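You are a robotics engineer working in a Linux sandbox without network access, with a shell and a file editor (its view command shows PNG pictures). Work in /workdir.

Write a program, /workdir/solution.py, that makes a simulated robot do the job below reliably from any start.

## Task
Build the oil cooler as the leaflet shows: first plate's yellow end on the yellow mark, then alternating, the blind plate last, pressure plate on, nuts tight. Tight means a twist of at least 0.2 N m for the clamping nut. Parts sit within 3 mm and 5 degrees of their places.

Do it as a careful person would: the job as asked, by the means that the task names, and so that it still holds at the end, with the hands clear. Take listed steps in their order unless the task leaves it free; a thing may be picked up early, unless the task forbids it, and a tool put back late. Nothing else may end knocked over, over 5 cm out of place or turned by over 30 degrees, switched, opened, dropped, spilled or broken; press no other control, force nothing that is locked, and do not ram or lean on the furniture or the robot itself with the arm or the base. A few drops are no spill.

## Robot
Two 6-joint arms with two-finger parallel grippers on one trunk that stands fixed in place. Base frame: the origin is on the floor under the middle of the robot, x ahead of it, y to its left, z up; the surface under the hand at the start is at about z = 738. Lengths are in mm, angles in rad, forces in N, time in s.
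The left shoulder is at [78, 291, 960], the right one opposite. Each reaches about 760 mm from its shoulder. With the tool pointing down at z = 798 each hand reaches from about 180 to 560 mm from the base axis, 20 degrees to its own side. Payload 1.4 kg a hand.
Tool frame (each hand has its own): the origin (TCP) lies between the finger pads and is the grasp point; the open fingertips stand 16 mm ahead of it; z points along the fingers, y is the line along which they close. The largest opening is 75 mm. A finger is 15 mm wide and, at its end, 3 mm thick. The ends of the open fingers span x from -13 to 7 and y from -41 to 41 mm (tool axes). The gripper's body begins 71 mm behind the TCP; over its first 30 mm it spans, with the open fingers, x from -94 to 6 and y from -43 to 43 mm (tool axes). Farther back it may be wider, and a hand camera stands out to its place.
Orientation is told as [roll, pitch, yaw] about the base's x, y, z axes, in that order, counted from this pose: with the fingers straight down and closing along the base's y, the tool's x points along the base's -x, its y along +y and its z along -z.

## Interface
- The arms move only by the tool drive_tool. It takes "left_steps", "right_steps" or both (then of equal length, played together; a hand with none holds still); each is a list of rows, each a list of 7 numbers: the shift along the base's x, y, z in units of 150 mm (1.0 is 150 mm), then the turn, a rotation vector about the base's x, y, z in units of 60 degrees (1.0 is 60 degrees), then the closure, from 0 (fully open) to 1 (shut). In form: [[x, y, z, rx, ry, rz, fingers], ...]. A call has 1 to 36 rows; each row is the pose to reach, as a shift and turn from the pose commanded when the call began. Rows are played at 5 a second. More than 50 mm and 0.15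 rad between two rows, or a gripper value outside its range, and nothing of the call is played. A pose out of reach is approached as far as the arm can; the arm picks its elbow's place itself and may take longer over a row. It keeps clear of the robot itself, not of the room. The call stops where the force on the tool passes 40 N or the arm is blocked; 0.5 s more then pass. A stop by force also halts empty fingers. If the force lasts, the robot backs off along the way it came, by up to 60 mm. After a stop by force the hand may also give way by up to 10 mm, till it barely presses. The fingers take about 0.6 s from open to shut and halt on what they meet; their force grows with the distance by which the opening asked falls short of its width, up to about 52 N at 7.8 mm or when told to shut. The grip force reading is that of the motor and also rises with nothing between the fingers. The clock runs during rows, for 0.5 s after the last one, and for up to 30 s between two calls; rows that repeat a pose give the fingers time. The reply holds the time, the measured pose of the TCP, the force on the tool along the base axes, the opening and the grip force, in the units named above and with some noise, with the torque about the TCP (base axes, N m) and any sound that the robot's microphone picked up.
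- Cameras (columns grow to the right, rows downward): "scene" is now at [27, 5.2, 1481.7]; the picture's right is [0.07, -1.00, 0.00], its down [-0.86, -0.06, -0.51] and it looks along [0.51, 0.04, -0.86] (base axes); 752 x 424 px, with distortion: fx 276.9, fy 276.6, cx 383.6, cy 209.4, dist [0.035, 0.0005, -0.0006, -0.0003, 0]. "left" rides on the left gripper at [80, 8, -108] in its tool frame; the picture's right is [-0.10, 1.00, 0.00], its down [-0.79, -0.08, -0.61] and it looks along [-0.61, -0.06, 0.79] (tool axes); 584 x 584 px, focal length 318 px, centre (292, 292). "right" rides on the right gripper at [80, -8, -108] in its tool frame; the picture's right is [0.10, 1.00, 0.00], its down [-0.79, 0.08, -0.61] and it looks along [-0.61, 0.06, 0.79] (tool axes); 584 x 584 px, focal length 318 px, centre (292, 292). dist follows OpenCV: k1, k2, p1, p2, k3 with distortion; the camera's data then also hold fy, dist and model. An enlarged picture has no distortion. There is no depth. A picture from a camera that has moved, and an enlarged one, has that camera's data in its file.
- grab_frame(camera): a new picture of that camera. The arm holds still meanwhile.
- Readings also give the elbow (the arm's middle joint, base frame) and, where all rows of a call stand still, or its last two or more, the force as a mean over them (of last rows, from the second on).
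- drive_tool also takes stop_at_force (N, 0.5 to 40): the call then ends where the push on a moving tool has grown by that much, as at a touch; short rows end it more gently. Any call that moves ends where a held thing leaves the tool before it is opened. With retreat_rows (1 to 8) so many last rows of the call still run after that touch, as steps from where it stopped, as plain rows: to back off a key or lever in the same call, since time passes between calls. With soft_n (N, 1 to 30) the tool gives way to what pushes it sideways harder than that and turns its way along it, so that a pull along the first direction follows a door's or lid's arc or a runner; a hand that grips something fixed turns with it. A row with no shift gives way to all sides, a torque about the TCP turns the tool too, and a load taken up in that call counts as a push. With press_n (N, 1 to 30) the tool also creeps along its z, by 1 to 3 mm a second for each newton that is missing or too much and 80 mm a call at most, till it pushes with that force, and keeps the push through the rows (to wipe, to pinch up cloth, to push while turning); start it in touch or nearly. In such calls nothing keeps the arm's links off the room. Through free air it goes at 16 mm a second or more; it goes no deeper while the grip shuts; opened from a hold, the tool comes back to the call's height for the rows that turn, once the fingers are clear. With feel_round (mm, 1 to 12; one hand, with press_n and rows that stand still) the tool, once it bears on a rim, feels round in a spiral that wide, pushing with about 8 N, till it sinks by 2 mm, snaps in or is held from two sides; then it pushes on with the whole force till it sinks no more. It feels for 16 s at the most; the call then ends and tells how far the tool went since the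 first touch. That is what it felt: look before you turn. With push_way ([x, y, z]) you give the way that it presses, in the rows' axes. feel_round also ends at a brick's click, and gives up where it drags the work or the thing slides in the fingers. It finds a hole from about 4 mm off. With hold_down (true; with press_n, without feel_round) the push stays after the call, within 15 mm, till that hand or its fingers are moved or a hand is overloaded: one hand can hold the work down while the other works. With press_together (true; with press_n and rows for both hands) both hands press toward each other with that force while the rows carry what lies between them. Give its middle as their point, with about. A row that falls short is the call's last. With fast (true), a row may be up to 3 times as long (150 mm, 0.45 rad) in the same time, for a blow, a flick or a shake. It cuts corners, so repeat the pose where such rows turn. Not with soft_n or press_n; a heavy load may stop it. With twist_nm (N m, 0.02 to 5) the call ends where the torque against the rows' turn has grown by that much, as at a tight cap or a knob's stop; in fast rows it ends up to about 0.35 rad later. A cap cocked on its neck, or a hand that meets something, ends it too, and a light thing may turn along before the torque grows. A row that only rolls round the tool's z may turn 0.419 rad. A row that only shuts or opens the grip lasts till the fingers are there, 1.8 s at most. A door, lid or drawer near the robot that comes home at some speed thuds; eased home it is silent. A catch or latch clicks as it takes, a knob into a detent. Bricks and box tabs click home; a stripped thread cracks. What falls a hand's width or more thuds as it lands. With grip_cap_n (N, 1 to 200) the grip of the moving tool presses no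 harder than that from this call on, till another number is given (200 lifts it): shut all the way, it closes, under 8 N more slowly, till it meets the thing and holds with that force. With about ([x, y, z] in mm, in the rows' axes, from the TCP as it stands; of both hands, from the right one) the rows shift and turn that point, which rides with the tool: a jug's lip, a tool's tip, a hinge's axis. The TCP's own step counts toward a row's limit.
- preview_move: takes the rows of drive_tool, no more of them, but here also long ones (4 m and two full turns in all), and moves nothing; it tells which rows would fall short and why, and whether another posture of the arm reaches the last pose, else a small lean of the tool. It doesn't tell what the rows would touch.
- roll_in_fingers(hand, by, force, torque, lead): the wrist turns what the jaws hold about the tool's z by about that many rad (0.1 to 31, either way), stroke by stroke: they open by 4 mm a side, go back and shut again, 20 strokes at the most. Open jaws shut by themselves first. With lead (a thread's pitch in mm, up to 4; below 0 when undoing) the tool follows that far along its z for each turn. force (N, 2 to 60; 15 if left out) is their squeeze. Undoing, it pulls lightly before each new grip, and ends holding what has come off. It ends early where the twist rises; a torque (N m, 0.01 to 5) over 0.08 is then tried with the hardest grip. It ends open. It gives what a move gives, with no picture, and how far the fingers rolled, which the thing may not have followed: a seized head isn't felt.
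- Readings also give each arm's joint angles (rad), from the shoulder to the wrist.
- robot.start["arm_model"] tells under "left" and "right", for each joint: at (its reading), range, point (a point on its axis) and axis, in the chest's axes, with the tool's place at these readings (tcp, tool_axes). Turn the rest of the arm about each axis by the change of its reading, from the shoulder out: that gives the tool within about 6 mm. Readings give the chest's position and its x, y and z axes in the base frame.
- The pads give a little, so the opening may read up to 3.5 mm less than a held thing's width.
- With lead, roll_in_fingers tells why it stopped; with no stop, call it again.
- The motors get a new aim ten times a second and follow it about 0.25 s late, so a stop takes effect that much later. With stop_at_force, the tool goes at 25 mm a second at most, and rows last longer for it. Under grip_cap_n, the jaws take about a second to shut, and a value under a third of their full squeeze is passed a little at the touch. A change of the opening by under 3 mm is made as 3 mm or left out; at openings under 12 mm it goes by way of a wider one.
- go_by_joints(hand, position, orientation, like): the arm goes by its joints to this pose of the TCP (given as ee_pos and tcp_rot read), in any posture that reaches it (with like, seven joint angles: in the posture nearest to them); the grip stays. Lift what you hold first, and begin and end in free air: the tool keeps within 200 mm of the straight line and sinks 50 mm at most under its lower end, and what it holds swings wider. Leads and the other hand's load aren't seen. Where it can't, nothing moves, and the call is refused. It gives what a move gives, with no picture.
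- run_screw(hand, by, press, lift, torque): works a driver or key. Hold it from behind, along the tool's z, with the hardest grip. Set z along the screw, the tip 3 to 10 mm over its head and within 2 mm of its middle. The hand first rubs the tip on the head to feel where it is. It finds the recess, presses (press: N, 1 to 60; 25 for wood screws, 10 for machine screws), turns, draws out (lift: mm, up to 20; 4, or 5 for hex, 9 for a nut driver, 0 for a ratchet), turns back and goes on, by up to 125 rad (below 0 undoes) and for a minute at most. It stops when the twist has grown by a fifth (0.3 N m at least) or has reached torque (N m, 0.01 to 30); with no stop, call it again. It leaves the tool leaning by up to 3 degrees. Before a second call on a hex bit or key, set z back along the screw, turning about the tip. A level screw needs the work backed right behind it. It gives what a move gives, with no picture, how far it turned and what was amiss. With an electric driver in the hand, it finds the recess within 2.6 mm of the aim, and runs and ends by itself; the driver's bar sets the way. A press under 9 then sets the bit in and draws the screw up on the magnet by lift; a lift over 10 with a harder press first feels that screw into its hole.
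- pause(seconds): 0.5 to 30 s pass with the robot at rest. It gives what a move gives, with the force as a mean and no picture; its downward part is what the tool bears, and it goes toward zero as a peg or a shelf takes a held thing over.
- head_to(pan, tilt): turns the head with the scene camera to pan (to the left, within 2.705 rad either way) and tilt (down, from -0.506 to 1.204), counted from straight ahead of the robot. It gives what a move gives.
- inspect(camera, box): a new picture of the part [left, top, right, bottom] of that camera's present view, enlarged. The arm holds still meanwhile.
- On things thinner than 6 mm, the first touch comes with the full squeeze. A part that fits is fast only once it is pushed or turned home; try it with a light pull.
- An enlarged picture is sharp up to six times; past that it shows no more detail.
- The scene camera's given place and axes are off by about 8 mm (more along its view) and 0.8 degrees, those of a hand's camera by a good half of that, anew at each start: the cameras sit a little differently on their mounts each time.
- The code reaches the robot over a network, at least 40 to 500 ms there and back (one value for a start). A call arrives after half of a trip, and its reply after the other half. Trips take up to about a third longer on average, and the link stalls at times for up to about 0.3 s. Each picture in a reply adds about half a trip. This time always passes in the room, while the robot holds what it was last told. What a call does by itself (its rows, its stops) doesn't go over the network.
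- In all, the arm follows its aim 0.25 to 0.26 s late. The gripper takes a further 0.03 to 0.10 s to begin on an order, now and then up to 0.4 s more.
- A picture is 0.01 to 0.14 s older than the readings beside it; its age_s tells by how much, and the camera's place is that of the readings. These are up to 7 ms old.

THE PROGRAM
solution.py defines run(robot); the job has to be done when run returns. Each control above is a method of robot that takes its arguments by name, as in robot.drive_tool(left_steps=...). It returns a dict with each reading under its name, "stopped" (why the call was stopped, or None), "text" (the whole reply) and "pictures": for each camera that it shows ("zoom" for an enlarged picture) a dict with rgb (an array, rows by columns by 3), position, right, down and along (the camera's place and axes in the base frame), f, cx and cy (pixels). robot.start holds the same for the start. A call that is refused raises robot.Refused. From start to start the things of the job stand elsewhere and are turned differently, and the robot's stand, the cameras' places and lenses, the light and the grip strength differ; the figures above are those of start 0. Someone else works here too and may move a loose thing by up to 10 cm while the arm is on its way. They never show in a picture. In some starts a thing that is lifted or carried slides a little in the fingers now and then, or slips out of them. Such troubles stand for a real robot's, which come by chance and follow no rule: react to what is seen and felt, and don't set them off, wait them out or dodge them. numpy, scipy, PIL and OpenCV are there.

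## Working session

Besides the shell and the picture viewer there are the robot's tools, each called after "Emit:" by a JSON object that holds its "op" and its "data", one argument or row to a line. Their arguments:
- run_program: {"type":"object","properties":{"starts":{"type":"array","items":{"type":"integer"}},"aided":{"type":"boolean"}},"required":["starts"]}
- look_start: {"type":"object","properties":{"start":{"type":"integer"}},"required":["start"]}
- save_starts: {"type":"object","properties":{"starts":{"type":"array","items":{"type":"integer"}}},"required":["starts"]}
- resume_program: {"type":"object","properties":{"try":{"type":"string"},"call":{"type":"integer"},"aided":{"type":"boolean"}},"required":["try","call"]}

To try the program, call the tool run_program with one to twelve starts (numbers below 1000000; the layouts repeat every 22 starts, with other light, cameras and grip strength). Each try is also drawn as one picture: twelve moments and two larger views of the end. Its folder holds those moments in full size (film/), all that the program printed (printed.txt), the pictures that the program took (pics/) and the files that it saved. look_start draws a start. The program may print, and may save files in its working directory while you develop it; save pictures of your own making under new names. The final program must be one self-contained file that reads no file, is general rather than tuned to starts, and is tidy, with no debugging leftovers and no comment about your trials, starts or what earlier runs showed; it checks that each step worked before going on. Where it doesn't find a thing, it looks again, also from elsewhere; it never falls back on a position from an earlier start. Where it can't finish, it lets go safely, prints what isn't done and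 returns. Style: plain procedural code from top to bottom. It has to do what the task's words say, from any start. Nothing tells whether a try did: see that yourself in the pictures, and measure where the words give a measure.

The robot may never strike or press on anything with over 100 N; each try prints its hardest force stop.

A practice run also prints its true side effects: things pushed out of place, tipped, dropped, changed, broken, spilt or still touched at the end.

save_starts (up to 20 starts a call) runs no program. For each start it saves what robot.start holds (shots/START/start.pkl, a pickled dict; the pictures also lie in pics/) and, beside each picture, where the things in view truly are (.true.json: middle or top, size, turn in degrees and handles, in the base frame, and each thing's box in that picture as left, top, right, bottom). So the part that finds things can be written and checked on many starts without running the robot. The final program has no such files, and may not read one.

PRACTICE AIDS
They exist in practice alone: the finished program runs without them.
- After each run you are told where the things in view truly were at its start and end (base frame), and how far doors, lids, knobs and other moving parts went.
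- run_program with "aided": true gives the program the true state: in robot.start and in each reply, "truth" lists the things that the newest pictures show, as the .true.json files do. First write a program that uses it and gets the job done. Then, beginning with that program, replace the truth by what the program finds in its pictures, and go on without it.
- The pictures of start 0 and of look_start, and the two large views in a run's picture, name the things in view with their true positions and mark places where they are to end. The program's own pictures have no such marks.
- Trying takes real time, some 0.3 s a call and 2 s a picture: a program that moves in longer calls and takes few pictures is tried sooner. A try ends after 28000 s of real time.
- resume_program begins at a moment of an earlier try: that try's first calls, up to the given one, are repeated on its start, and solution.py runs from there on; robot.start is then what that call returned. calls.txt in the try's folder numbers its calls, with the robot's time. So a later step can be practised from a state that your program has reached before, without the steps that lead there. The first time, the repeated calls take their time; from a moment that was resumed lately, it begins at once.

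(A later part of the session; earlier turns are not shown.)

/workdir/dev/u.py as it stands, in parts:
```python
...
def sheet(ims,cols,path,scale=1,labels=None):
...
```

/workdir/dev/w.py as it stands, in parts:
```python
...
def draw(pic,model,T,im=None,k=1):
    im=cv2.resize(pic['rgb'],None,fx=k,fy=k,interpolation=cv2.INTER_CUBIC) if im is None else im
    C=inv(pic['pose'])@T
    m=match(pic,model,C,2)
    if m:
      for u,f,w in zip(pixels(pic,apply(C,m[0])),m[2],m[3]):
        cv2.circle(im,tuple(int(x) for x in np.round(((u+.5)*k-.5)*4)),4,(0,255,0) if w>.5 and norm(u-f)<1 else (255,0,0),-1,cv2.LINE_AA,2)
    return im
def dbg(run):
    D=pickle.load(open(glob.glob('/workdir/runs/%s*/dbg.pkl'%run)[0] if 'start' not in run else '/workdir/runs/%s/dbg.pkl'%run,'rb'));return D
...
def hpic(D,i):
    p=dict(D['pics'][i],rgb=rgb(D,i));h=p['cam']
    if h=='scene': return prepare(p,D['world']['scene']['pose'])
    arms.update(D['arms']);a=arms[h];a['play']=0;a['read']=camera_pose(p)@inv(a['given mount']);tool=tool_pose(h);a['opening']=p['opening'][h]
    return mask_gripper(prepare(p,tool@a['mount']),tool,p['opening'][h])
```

```bash
cd /workdir && cat src/g_nuts.py src/h_job.py src/z_debug.py; cat dev/w.py dev/sum.sh dev/n.sh
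```

```text
# ---------------------------------------------------------------- the nuts

PITCH = 1.25
THREAD = 7.7                # how far a nut runs down its stud
NUT_OPENING = 40.0
SWEEP_STEP = 8 * DEG
TWIST = 0.3                 # N m: the 0.2 that make a nut tight, and the friction in the wrist


def set_nut_on(hand, seats):
    """Lowers the held nut until the stud's tip has gone into it."""
    arm, on_tip = arms[hand], STUD_HEIGHT + NUT_HEIGHT
    _, seat, _ = seating(hand, "nut", arm["hold"], seats)
    base, model = world["base"], base_shape(world["top"])

    def tool_at(height):
        return over_seat(base, seat, height) @ arm["hold"]

    travel(hand, within_reach(hand, tool_at(on_tip + 12)), carry_height("nut"))
    for _ in range(8):
        look_at_held(hand, "nut")
        base = look_at_base(hand_picture(hand), model)
        nut = inv(base) @ tool_pose(hand) @ inv(arm["hold"])
        note("nut at", nut[:3, 3] - [*seat[:2, 3], on_tip], truth("nut", tool_pose(hand)[:3, 3]))  #dbg
        if nut[2, 3] < on_tip - 3 and norm((nut - seat)[:2, 3]) < 4:
            let_go(hand)
            return
        if nut[2, 3] < on_tip + 6:
            move(hand, raised(tool_pose(hand), on_tip + 8 - nut[2, 3]))
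        settle(hand, tool_at(on_tip + 4), (0.8, 2, 0.7))
        follow(hand, [tool_at(on_tip - depth) for depth in (0, 3, 6, 9)])
    raise Trouble("the nut does not go onto its stud")


def around_nut(stud, yaw, tilt):
    R = facing(yaw, tilt)
    return pose(apply(world["base"], [*stud, COVER_TOP + 9]) - R @ [1, 0, TIP], R)


def widest_sweep(stud):
    """The hand that can turn the nut on a stud the farthest in one stroke, and its poses along that stroke."""
    best = None, []
    for tilt, hand in itertools.product(np.arange(-14, -39, -4) * DEG, SIDE):
        poses = [around_nut(stud, yaw, tilt) for yaw in np.arange(np.pi, -np.pi, -SWEEP_STEP)]
        for reached, stretch in itertools.groupby(poses, lambda T: spare_reach(hand, T) > 15):
            sweep = list(stretch)
            if reached and len(sweep) > len(best[1]) + 1:
                best = hand, sweep
    if len(best[1]) < 4:
        raise Trouble("no hand can turn the nut")
    return best


def reach_around(hand, sweep, goal):
    """Brings the open fingers around a nut on its stud, to the pose of the sweep with this number."""
    middle = sweep[len(sweep) // 2]
    if norm(gap(middle, tool_pose(hand))[:3]) > 25:
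        rise(OTHER[hand])
        park(OTHER[hand])
        rise(hand)
        arms[hand]["closure"] = 1 - NUT_OPENING / 75
        travel(hand, within_reach(hand, raised(middle, 28)), carry_height("nut"))
        settle(hand, raised(middle, 24), (2, 3, 1))
        move(hand, middle, 10)
    nearest = int(np.argmin([norm(gap(T, tool_pose(hand))[3:]) for T in sweep]))
    if nearest != goal:
        follow(hand, sweep[goal:nearest:2 * np.sign(nearest - goal)][::-1], fast=True)
    settle(hand, sweep[goal], (2, 2.5, 1), 3)


def turn_nut(hand, sweep, stops):
    """One clockwise stroke by these poses of the sweep, cut short once the nut has resisted three times.

    Tells how far it went, and the twist at each stop."""
    arm, twists = arms[hand], []
    reach_around(hand, sweep, stops[0])
    set_fingers(hand, 0)
    if not 22.5 < arm["opening"] < 28.5:
        raise Trouble("the fingers did not close on the nut")
    start = heading(tool_pose(hand))
    try:
        for first, last in itertools.pairwise(stops):
            follow(hand, sweep[first + 1:last + 1])
            twists.append(arm["torque"][2])
            if sum(twist > TWIST for twist in twists) == 3:
                break
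    except Trouble as stop:
        if "left the tool" not in str(stop):        # which is how fingers that skid over the knurl are reported
            raise
    turned = (start - heading(tool_pose(hand)) + 1) % (2 * np.pi) - 1
    note("stroke", turned / DEG, np.array(twists), DBG["last"][hand + "_grasp_force"])  #dbg
    set_fingers(hand, NUT_OPENING)
    return turned, twists


def gap_under_nut(hand, stud):
    """How far the nut on a stud stands over the cover."""
    base = look_at_base(hand_picture(hand), base_shape(world["top"]))
    seat = base @ pose([*stud, COVER_TOP + NUT_HEIGHT])
    T, quality = look_at_nut(hand, raised(seat, 4))
    off = gap(seat, T)
    note("GAP", off * [1, 1, 1, 57, 57, 57], quality, truth("nut", seat[:3, 3]))  #dbg
    if quality < 0.6 or norm(off[:2]) > 6:
        raise Trouble("the nut is not seen on its stud")
    return off[2]


def run_nut_down(stud):
    """Turns a nut down until it is about to touch the cover."""
    (hand, sweep), gaps, resists = widest_sweep(stud), [np.inf] * 4, False
    while not gaps[-1] > gaps[-4] - 0.5:
        reach_around(hand, sweep, len(sweep) // 2)
        gaps.append(gap_under_nut(hand, stud))
        if gaps[-1] < (3 if resists else 1.8):
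            return
        to_go = (min(gaps[-1], THREAD) - 0.7) / PITCH * 2 * np.pi
        for _ in range(40):
            turned, twists = turn_nut(hand, sweep, (0, min(int(to_go / SWEEP_STEP), len(sweep) - 1)))
            to_go, resists = to_go - turned, max(twists, default=TWIST) > 0.8 * TWIST
            if resists or to_go < 3 * SWEEP_STEP:
                break
    if gaps[-1] > 3:
        raise Trouble("the nut does not run down its stud")


def tighten_nut(stud):
    """Turns a nut until it is down on the cover and keeps resisting; tells whether it was tight already."""
    (hand, sweep), twists = widest_sweep(stud), []
    for _ in range(16):
        twists += turn_nut(hand, sweep, range(max(0, len(sweep) // 2 - 7), len(sweep), 2)[:8])[1]
        if sum(twist > TWIST for twist in twists[-6:]) >= 3 and gap_under_nut(hand, stud) < 3:
            return max(twists[:2]) > TWIST
    raise Trouble("the nut does not get tight")


def tighten_nuts(attempt):
    """Goes round the nuts crosswise until all of them are found tight, since each of them eases the others."""
    for _ in range(4):
        if all([tighten_nut(stud) for stud in STUDS]):
            return
    raise Trouble("the nuts do not stay tight")


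# ---------------------------------------------------------------- the job

def clear_hands():
    """Puts back what a hand still holds, and takes both hands away."""
    keep_readings(world["robot"].pause(seconds=0.5))
    for hand, arm in arms.items():
        if arm["grip"] and arm["opening"] > arm["grip"]["width"] - 5:
            with contextlib.suppress(Trouble):
                put_down(hand, *arm["taken"])
        arm.update(grip=None, load=0.0)
        if not is_parked(hand):
            set_fingers(hand, min(75, arm["opening"] + 10))
            rise(hand)
            park(hand)


def persist(step, *arguments):
    """Does a step. After any trouble it frees the hands, looks over the table anew and tries again."""
    for attempt in range(10):
        try:
            return step(*arguments, attempt)
        except Trouble as trouble:
            print(f"Looking again: {trouble}.")
            note("TROUBLE", trouble, truth(""))  #dbg
            clear_hands()
            survey(by_hand=isinstance(trouble, Missing))
    raise Trouble("the step failed ten times")


def take(kind, blind, seats):
    """Gets a part into a hand that can bring it onto one of the seats, and tells which hand."""
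    for _ in range(6):
        parts = [part for part in world["parts"][kind] if part["blind"] == blind]
        part, hand, grip, rest = next_move(kind, parts, seats)
        note("PLAN", kind, seats[0][:3, 3], part["pose"], hand, grip["hold"], rest if rest is not None else "")  #dbg
        pick(hand, kind, part, grip)
        if rest is None:
            return hand
        put_down(hand, kind, rest)
        world["parts"][kind].append(dict(part, pose=rest))
        if kind == "nut":
            survey()
    raise Trouble(f"the {kind} did not come within reach")


def fit_plate(kind, blind, seats, attempt):
    if attempt:
        pic = scene_picture(world["base"][:3, 3] + [0, 0, 20], 380)
        if any(is_seated(pic, kind, seat) for seat in seats):
            return
    stack_part(take(kind, blind, seats), kind, seats)


def fit_nut(stud, attempt):
    seats = [pose([*stud, COVER_TOP + NUT_HEIGHT], rz(turn * DEG)) for turn in range(0, 360, 15)]
    if stud not in world["studs taken"]:
        set_nut_on(take("nut", False, seats), seats)
    run_nut_down(stud)


def get_ready():
    for hand in SIDE:
        park(hand)
    find_base()
    calibrate()
    map_clutter(survey())
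    plates, covers = [[part["pose"] for part in world["parts"][kind]] for kind in ("plate", "cover")]
    spots = [(A + B)[:2, 3] / 2 for A, B in itertools.combinations(plates, 2) if norm((A - B)[:2, 3]) < 100]
    spots += [apply(T, [x, 0, 0])[:2] for T in covers for x in (-70, 0, 70)]
    world["rests"] = dict(plate=plates, cover=covers, nut=[pose([*spot, world["table"] + NUT_HEIGHT]) for spot in spots])


def run(robot):
    begin(robot)
    steps = [("finding the parts", get_ready, ())]
    for k in range(9):
        seat = pose([0, 0, (k + 0.5) * PLATE_STEP], rz(k * np.pi))
        steps.append((f"channel plate {k + 1}" if k < 8 else "the blind plate", persist, (fit_plate, "plate", k == 8, [seat])))
    seats = [pose([0, 0, COVER_TOP], rz(turn)) for turn in (0, np.pi)]
    steps.append(("the pressure plate", persist, (fit_plate, "cover", False, seats)))
    steps += [(f"nut {k + 1}", persist, (fit_nut, stud)) for k, stud in enumerate(STUDS)]
    steps.append(("tightening the nuts", persist, (tighten_nuts,)))
    steps = steps[resumed(robot):]  #dbg
    try:
        while steps:
            _, step, arguments = steps[0]
            step(*arguments)
            del steps[0]
            checkpoint(16 - len(steps))  #dbg
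    except (Trouble, robot.Refused) as trouble:
        print(f"Stopped: {trouble}. Not done: {', '.join(step[0] for step in steps)}.")
    try:
        clear_hands()
    except (Trouble, robot.Refused) as trouble:
        print(f"The hands could not be taken away: {trouble}.")
    fetch_picture("scene"); note("FINAL", truth("plate"), truth("nut"))  #dbg

# ---- development only
import pickle, time, traceback
np.set_printoptions(suppress=True, linewidth=250, precision=2)
DBG = dict(calls=[], pics=[], trace=[], n=0, t0=time.time(), truth=None, last=None)
def fmt(a):
    if isinstance(a, (float, np.floating)): return "%.2f" % a
    if isinstance(a, np.ndarray) and a.shape == (4, 4): return str(np.r_[a[:3, 3], Rotation.from_matrix(a[:3, :3]).as_euler("xyz") / DEG])
    if isinstance(a, (list, tuple)): return "(" + ", ".join(fmt(b) for b in a) + ")"
    return str(a)
def note(*a):
    with open("notes.txt", "a") as f: print("[c%d p%d %ds]" % (DBG["n"], len(DBG["pics"]) - 1, time.time() - DBG["t0"]), *[fmt(b) for b in a], file=f)
def trace(tag, **k): DBG["trace"].append(dict(tag=tag, call=DBG["n"], pic=len(DBG["pics"]) - 1, **k))
def checkpoint(name, **k):
    pickle.dump(({a: b for a, b in world.items() if a != "robot"}, arms, k), open("state_%s.pkl" % name, "wb")); note("CHECKPOINT", name)
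def restore(robot, path):
    w, a, k = pickle.load(open(path, "rb")); world.update(w, robot=robot); arms.update(a); return k
RESUME = None
_begin = begin
def begin(robot):
    if RESUME is None: _begin(robot)
def resumed(robot):
    if RESUME is None: return 0
    restore(robot, "/workdir/runs/%s/state_%d.pkl" % RESUME[:2]); DBG["n"] = RESUME[2]; return RESUME[1]
def truth(name, near=None):
    t = [x for x in DBG["truth"] or [] if name in x["name"]]
    if near is not None and t: t = [min(t, key=lambda x: norm(np.array(x["centre"]) - near))]
    return [(x["centre"], x["yaw"], x["tilt"]) for x in t]
class Spy:
    def __init__(self, robot): self.r = robot; self.start = robot.start; self.Refused = robot.Refused
    def __getattr__(self, name):
        def call(**k):
            r = getattr(self.r, name)(**k); DBG["n"] += 1
            if r.get("truth"): DBG["truth"] = r["truth"]
            if "time_s" in r: DBG["last"] = r
            DBG["calls"].append((name, k, {a: b for a, b in r.items() if a != "pictures"}))
            if "sound" in r["text"] or "heard" in r["text"]: note("SOUND", [l for l in r["text"].split("\n") if "sound" in l or "heard" in l])
            for p in r.get("pictures", {}).values():
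                DBG["pics"].append(dict(p, rgb=cv2.imencode(".jpg", p["rgb"][..., ::-1], [1, 96, cv2.IMWRITE_JPEG_SAMPLING_FACTOR, cv2.IMWRITE_JPEG_SAMPLING_FACTOR_444])[1], cam=k.get("camera"), call=DBG["n"], truth=r.get("truth"), opening={h: a.get("opening") for h, a in arms.items()}))
            return r
        return call
_run = run
def run(robot):
    try: _run(Spy(robot))
    except Exception: note(traceback.format_exc()); print(traceback.format_exc()[-700:])
    note("END", DBG["last"] and DBG["last"]["time_s"])
    pickle.dump(dict(DBG, arms=arms, world={a: b for a, b in world.items() if a != "robot"}), open("dbg.pkl", "wb"))
# loads the solution's modules into one namespace for offline tests
import glob,pickle,time,sys
for f in sorted(glob.glob('/workdir/src/[a-y]_*.py')): exec(compile(open(f).read(),f,'exec'))
from u import load,sheet
np.set_printoptions(suppress=True,linewidth=200,precision=2)
def note(*a,**k): pass
def draw(pic,model,T,im=None,k=1):
    im=cv2.resize(pic['rgb'],None,fx=k,fy=k,interpolation=cv2.INTER_CUBIC) if im is None else im
    C=inv(pic['pose'])@T
    m=match(pic,model,C,2)
    if m:
      for u,f,w in zip(pixels(pic,apply(C,m[0])),m[2],m[3]):
        cv2.circle(im,tuple(int(x) for x in np.round(((u+.5)*k-.5)*4)),4,(0,255,0) if w>.5 and norm(u-f)<1 else (255,0,0),-1,cv2.LINE_AA,2)
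    return im
def dbg(run):
    D=pickle.load(open(glob.glob('/workdir/runs/%s*/dbg.pkl'%run)[0] if 'start' not in run else '/workdir/runs/%s/dbg.pkl'%run,'rb'));return D
def rgb(D,i): return np.ascontiguousarray(cv2.imdecode(D['pics'][i]['rgb'],1)[...,::-1])
def trace(*a,**k): pass
def hpic(D,i):
    p=dict(D['pics'][i],rgb=rgb(D,i));h=p['cam']
    if h=='scene': return prepare(p,D['world']['scene']['pose'])
    arms.update(D['arms']);a=arms[h];a['play']=0;a['read']=camera_pose(p)@inv(a['given mount']);tool=tool_pose(h);a['opening']=p['opening'][h]
    return mask_gripper(prepare(p,tool@a['mount']),tool,p['opening'][h])
#!/bin/bash
for d in /workdir/runs/$1*; do echo "== $d"; cat $d/printed.txt | cut -c1-200 | tail -${2:-6}; grep -E 'SOUND|MARGINAL|END|Error|force passed' $d/notes.txt | cut -c1-200; done
#!/bin/bash
# n.sh RUN from to : notes between call numbers
grep -E '^\[c' /workdir/runs/$1/notes.txt | awk -v a=$2 -v b=$3 '{n=substr($1,3)+0; if(n>=a&&n<=b)print}' | sed -E 's/  +/ /g' | cut -c1-${4:-200}
```

```bash
cd /workdir && ls runs | tail -12; cat dev/show.py dev/rep.py dev/ed.py; for s in 5 6 12; do d=$(ls -d runs/029*start_$s 2>/dev/null || ls -d runs/029*$s); echo $d; done; df -h /workdir | tail -1; nproc
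```

```text
027_start3
027_start8
028_start4
028_start5
028_start7
028_start8
029_start10
029_start12
029_start5
029_start6
029_start7
029_start9
from w import *
ims=[];lab=[]
for a in sys.argv[1:-2]:
    run,I=a.split('=');D=dbg(run)
    for i in ([int(a) for a in I.split(',')] if ':' not in I else range(*[int(a) for a in I.split(':')])): ims.append(rgb(D,i));lab.append('%s %d'%(run[9:],i))
sheet(ims,int(sys.argv[-2]),'a.png',float(sys.argv[-1]),lab)
def rep(f,*pairs):
    f='/workdir/src/'+f if not f.startswith('/') else f
    s=open(f).read()
    for a,b in zip(pairs[::2],pairs[1::2]):
        assert s.count(a)==1,(s.count(a),a)
        s=s.replace(a,b)
    open(f,'w').write(s)
def repdef(f,name,new):
    import re
    f='/workdir/src/'+f
    s=open(f).read()
    m=re.search(r'^def '+name+r'\(.*?(?=^\S|\Z)(?<=\n\n)',s,re.S|re.M);assert m,name
    old=m.group(0);tail=old[len(old.rstrip('\n')):]
    open(f,'w').write(s[:m.start()]+(new.strip('\n')+tail if new else '')+s[m.end():])
from rep import *
repdef('e_planning.py','plan','''
def plan(kind, parts, seats, margin):
    """The next move toward getting one of the parts onto a seat: part, hand, grip, and a place to put it down first
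    if no hand can do it well in one go. None if there is no such move."""
    finals = [(grip["cost"] + seating(hand, kind, grip["hold"], seats)[0], hand, grip)
              for hand in SIDE for grip in GRIPS[kind] if grip["final"]]

    def direct(T, blocks):
        grips = [(cost + taking(hand, grip, T), hand, grip) for cost, hand, grip in finals if cost < OUT_OF_REACH]
        return cheapest(grips, lambda hand, grip: is_clear(hand, grip, T, blocks, margin))

    def is_possible(part, hand, grip, rest):
        return rest is None or all(is_clear(hand, grip, T, obstacles(part), margin) for T in (part["pose"], rest))

    ways = [(way[0] + norm((world["base"] - part["pose"])[:3, 3]) / 30, part, *way[1:], None) for part in parts
            if (way := direct(part["pose"], obstacles(part)))]
    for part in parts if all(way[0] > 2 * FAILURE for way in ways) else ():
        blocks = obstacles(part)
        rests = [(way[0] + norm(gap(part["pose"], T) / [50, 50, 50, 1, 1, 1]), T)
                 for T in free_rests(kind, blocks) if (way := direct(T, blocks))]
        for hand, grip in itertools.product(SIDE, GRIPS[kind]):
            first = grip["cost"] + taking(hand, grip, part["pose"])
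            if first < OUT_OF_REACH:
                ways += [(first + strain(hand, T @ grip["hold"]) + then, part, hand, grip, T) for then, T in rests]
    way = cheapest(ways, is_possible)
    return way and way[1:]
''')
repdef('e_planning.py','plan_righting','''
def plan_righting(nuts, margin):
    """A move that tips a fallen nut toward upright, or at least brings it to where a hand can do so; or None."""
    yaws, tilts, ways = np.arange(0, 360, 15) * DEG, np.arange(-42, 31, 12) * DEG, []

    def around(nut, yaw, tilt):
        R = facing(yaw, tilt)
        return pose(apply(nut, [0, 0, -KNURL_HEIGHT / 2]) - R @ [1, 0, TIP - 2], R)

    def grip_on(nut, yaw, tilt):
        return dict(hold=inv(nut) @ around(nut, yaw, tilt), up=nut[2, :3], width=26, opening=40, final=False)

    def tipping_place(hand, T, blocks):
        ends = tilts[[0, -1]]
        places = [(sum(strain(hand, around(rest, yaw, end)) for end in ends) + norm((rest - T)[:3, 3]) / 100, rest, yaw)
                  for rest in world["rests"]["nut"] if has_room("nut", rest, blocks) for yaw in yaws]
        return cheapest(places, lambda rest, yaw: all(
            is_clear(hand, grip_on(rest, yaw, end), rest, blocks, margin + 3) for end in ends))

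    for nut, hand in itertools.product(nuts, SIDE):
        T = nut["pose"]
        across = yaws if abs(T[2, 2]) > 0.99 else np.arctan2(T[1, 2], T[0, 2]) + np.array([0, np.pi])
        place = tipping_place(hand, T, obstacles(nut))
        for yaw, tilt, end in itertools.product(across, tilts, tilts) if place else ():
            grip = grip_on(T, yaw, tilt)
            rest = resting_nut(apply(place[1], [0, 0, -NUT_HEIGHT]), facing(place[2], end) @ grip["hold"][:3, :3].T)
            quarters = np.searchsorted([33, 112], tilt_of(rest) / DEG)       # of a turn, that it will settle at
            cost = place[0] + taking(hand, grip, T) + 100 * quarters + abs(tilt_of(rest) / DEG - 90 * quarters)
            ways.append((cost, nut, hand, grip, rest))
    way = cheapest(ways, lambda nut, hand, grip, _: is_clear(hand, grip, nut["pose"], obstacles(nut), margin))
    return way and way[1:]


def next_move(kind, parts, seats):
    for margin in (4.0, 0.5):
        way = plan(kind, parts, seats, margin) or (kind == "nut" and plan_righting(parts, margin))
        if way:
            return way
    raise Missing(f"no {kind} was found that a hand can get at")
''')
rep('e_planning.py','''def block(''','''def cheapest(ways, is_possible):
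    """Of ways that begin with their cost, the cheapest one within reach that is possible, or None."""
    return next((way for way in sorted(ways, key=lambda way: way[0])
                 if way[0] < OUT_OF_REACH and is_possible(*way[1:])), None)


def block(''','''cannot take
''','''cannot take
FAILURE = 25.0              # what a grip costs more for each time that it has failed
''','25 * sum(norm((tool - failed)[:3, 3]) < 12 for failed in world["misses"][hand])','FAILURE * sum(norm((tool - failed)[:3, 3]) < 12 for failed in arms[hand]["failed"])')
rep('c_motion.py','''def play_left(''','''class Missing(Trouble):
    """The part that comes next is not among those seen."""


def play_left(''')
rep('d_looking.py',', misses=[])',')','''dict(offsets=np.zeros(6), bias=np.zeros(6), play=0.0, load=0.0, closure=0.0, fingers=[], grip=None)''',
'''dict(offsets=np.zeros(6), bias=np.zeros(6), play=0.0, load=0.0, closure=0.0, fingers=[], grip=None,
                          failed=[])''',
'''def survey():
    """Finds the loose parts with the head camera, both arms out of the way; gives the pictures."""
''','''def views_by_hand():
    """Each hand looks behind the cooler and over its own side of the table."""
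    base, views = world["base"], []
    for hand, s in SIDE.items():
        for x, y, yaw, tilt, distance in ((100, 0, -80, 15, 320), (0, 330, 0, 10, 400)):
            middle = pose([base[0, 3] + x, base[1, 3] + s * y, world["table"]])
            goal = viewpoint(hand, middle[:3, 3], facing(s * yaw * DEG, tilt * DEG), distance)
            travel(hand, within_reach(hand, raised(goal, max(0, base[2, 3] + 110 - goal[2, 3]))), base[2, 3] + 130)
            views.append((middle, hand_picture(hand)))
        park(hand)
    return views


def survey(by_hand=False):
    """Finds the loose parts with the head camera, and with the hands' too if asked; gives the pictures."""
''','''for middle in middles]
    world["parts"]''','''for middle in middles]
    views += views_by_hand() if by_hand else []
    world["parts"]''',
'''yield from (raised(T, -height)[:3, 3] for T''','''yield from ((raised(T, -height)[:3, 3], pic) for T''',
'for spot in nut_sightings(views):','for spot, pic in nut_sightings(views):',
'''        pic, best = scene_picture(spot, 380), (None, 0.0)
''','''        if norm(pic["pose"][:3, 3] - spot) > 600:
            pic = scene_picture(spot, 380)
        best = None, 0.0
''','''seen = [(abs(T[1, 3] - middle[1, 3]), T, pic) for''','''seen = [(quality, T, pic) for''','key=lambda sight: sight[0]','key=lambda sight: -sight[0]')
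rep('f_handling.py','''    arm["closure"] = 1 - grip["opening"] / 75

''','''    arm["closure"] = 1 - grip["opening"] / 75
    arm["failed"].append(T @ grip["hold"])      # taken back once the fingers have closed on the part

''','''    world["parts"][kind] = [other''','''    arm["failed"].pop()
    world["parts"][kind] = [other''')
rep('h_job.py','''            survey()
    raise Trouble("the step''','''            survey(by_hand=isinstance(trouble, Missing))
    raise Trouble("the step''','''        part, hand, grip, rest = plan(kind, [part for part in world["parts"][kind] if part["blind"] == blind], seats)
''','''        parts = [part for part in world["parts"][kind] if part["blind"] == blind]
        part, hand, grip, rest = next_move(kind, parts, seats)
''')
runs/029_start5
runs/029_start6
runs/029_start12
/dev/vda        252G  7.4G   74G  10% /
2
```

```bash
cd /workdir && for s in 5 6 12; do echo == $s; grep -n -B3 'TROUBLE the base' runs/029_start$s/notes.txt | sed -E 's/  +/ /g' | cut -c1-170 | head -16; done
```

```text
== 5
520-[c1082 p290 2487s] GAP [-1.68 -0.78 -0.26 0.52 0.44 0. ] 0.90 (((494.00, 65.00, 850.00), -170.00, 0))
521-[c1093 p290 2515s] stroke 46.34 [0.47 0.56 0.32] 54.20
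522-[c1095 p291 2519s] base [ 2.19 -1.52 -0.89 -0.39 -0.28 -0.14] 0.36
523:[c1095 p291 2519s] TROUBLE the base is not seen in its place (((535.00, 17.00, 808.00), -87.00, 0), ((535.00, 16.00, 804.00), 94.00, 0), ((534.00, 16.00, 800.00), -86
--
555-[c1118 p300 2579s] GAP [-1.03 -0.54 0.15 0.5 0.26 -0. ] 0.88 (((494.00, 65.00, 850.00), -171.00, 0))
556-[c1129 p300 2610s] stroke 60.89 [0.27 0.62 0.33 0.48] 53.90
557-[c1131 p301 2614s] base [ 1.87 -0.64 -2.04 0.02 -0.11 -0.24] 0.35
558:[c1131 p301 2614s] TROUBLE the base is not seen in its place (((535.00, 17.00, 808.00), -87.00, 0), ((535.00, 16.00, 804.00), 94.00, 0), ((534.00, 16.00, 800.00), -86
--
611-[c1173 p310 2715s] GAP [-1.12 -0.7 -0.11 0.43 0.52 -0. ] 0.89 (((494.00, 65.00, 850.00), -171.00, 0))
612-[c1184 p310 2741s] stroke 45.98 [0.32 0.58 0.4 ] 54.00
613-[c1186 p311 2745s] base [ 1.84 -0.83 -0.81 0.02 -0.12 -0.26] 0.33
614:[c1186 p311 2745s] TROUBLE the base is not seen in its place (((535.00, 17.00, 808.00), -86.00, 0), ((535.00, 16.00, 804.00), 94.00, 0), ((534.00, 16.00, 800.00), -86
--
646-[c1212 p320 2810s] GAP [-1.05 -0.68 -0.03 0.45 0.25 0. ] 0.88 (((494.00, 65.00, 850.00), -171.00, 0))
== 6
92-[c139 p55 245s] held plate [ 0.25 0.59 -0.39 0.79 0.07 0.03] 0.85 57.20
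93-[c141 p56 258s] held plate [-0.01 0.06 0.03 0.07 0.07 -0.04] 0.85 57.20
94-[c141 p56 258s] base [-1.16 -0.43 1.2 0.16 -0.17 -0.25] 0.21
95:[c141 p56 258s] TROUBLE the base is not seen in its place (((533.00, 46.00, 802.00), -88.00, 0), ((532.00, 46.00, 798.00), 92.00, 0), ((531.00, 46.00, 794.00), -88.00,
--
114-[c175 p73 331s] held plate [ 0.37 1.14 -0.51 0.48 0.07 -0.12] 0.87 57.20
115-[c177 p74 343s] held plate [-0.03 0.04 0.01 0.05 0.04 -0.03] 0.85 57.20
116-[c177 p74 343s] base [-1.12 -0.29 1.62 0.14 -0.17 -0.14] 0.22
117:[c177 p74 343s] TROUBLE the base is not seen in its place (((533.00, 46.00, 802.00), -88.00, 0), ((532.00, 46.00, 798.00), 92.00, 0), ((531.00, 46.00, 794.00), -88.00
--
136-[c210 p91 420s] held plate [ 1.08 0.07 -0.31 0.49 0.01 0.18] 0.87 57.20
137-[c212 p92 432s] held plate [-0.05 0.07 -0.01 0.03 0.08 -0.04] 0.85 57.20
138-[c212 p92 432s] base [-0.61 0.54 3.51 0.27 0.44 0.26] 0.22
139:[c212 p92 432s] TROUBLE the base is not seen in its place (((533.00, 46.00, 802.00), -88.00, 0), ((532.00, 46.00, 798.00), 92.00, 0), ((531.00, 46.00, 794.00), -88.00
--
158-[c245 p109 508s] held plate [ 1.52 0.18 -0.82 0.54 0.03 0.06] 0.84 57.20
== 12
493-[c757 p289 1715s] base [-4.18 -2.22 -1.77 0.26 -0.3 -0.12] 0.61
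494-[c757 p289 1715s] nut at [-0.93 -1.11 -6.38] (((563.00, 16.00, 849.00), -155.00, 0))
495-[c761 p290 1720s] base [-3.51 -0.22 -1.35 0.11 0.41 0.29] 0.38
496:[c761 p290 1720s] TROUBLE the base is not seen in its place (((524.00, 67.00, 800.00), -89.00, 0), ((524.00, 68.00, 796.00), 92.00, 0), ((525.00, 67.00, 792.00), -89.
--
548-[c901 p321 2034s] stroke 72.14 [0.11] 55.90
549-[c905 p321 2042s] stroke 39.76 [0.1] 55.80
550-[c908 p322 2046s] base [-2.31 -0.2 -1.21 -0.07 0.46 0.38] 0.37
551:[c908 p322 2046s] TROUBLE the base is not seen in its place (((524.00, 67.00, 800.00), -89.00, 0), ((524.00, 68.00, 796.00), 92.00, 0), ((525.00, 67.00, 792.00), -89.
--
576-[c940 p350 2156s] sighting [ 314. -264.85 744.21] [ 331.87 -252.45 760.32 -2.24 68.8 0.03] 0.45
577-[c940 p350 2156s] SURVEY ((plate, ()), (cover, ()), (nut, (([ 691.2 -333.54 760.15 0.11 0.18 0.01], False), ([ 445.03 -190.24 744.36 179.92 -0.04 -179.99], False)))) 
578-[c944 p351 2162s] base [-4.39 -0.41 -1.87 -0.14 0.26 0.77] 0.38
579:[c944 p351 2162s] TROUBLE the base is not seen in its place (((524.00, 67.00, 800.00), -89.00, 0), ((524.00, 68.00, 796.00), 92.00, 0), ((525.00, 67.00, 792.00), -89.
--
619-[c1006 p388 2316s] base [ 0.33 -1.03 -1.8 0.1 -0.05 -0.39] 0.62
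```

```bash
cd /workdir/dev && cat > t33.py <<'E'
from w import *
ims=[];lab=[]
for run,I in (('029_start5',(291,301)),('029_start6',(56,92)),('029_start12',(290,351))):
    D=dbg(run)
    for i in I:
        t=[t for t in D['trace'] if t['tag']=='base' and t['pic']==i][0]
        pic=hpic(D,i);pic['pose']=t['cam']
        ims.append(draw(pic,t['model'],t['T']));lab.append('%s %d %.2f'%(run,i,t['q']))
sheet(ims,3,'a.png',1.0,lab)
E
python t33.py
```

```text
(no output)
```

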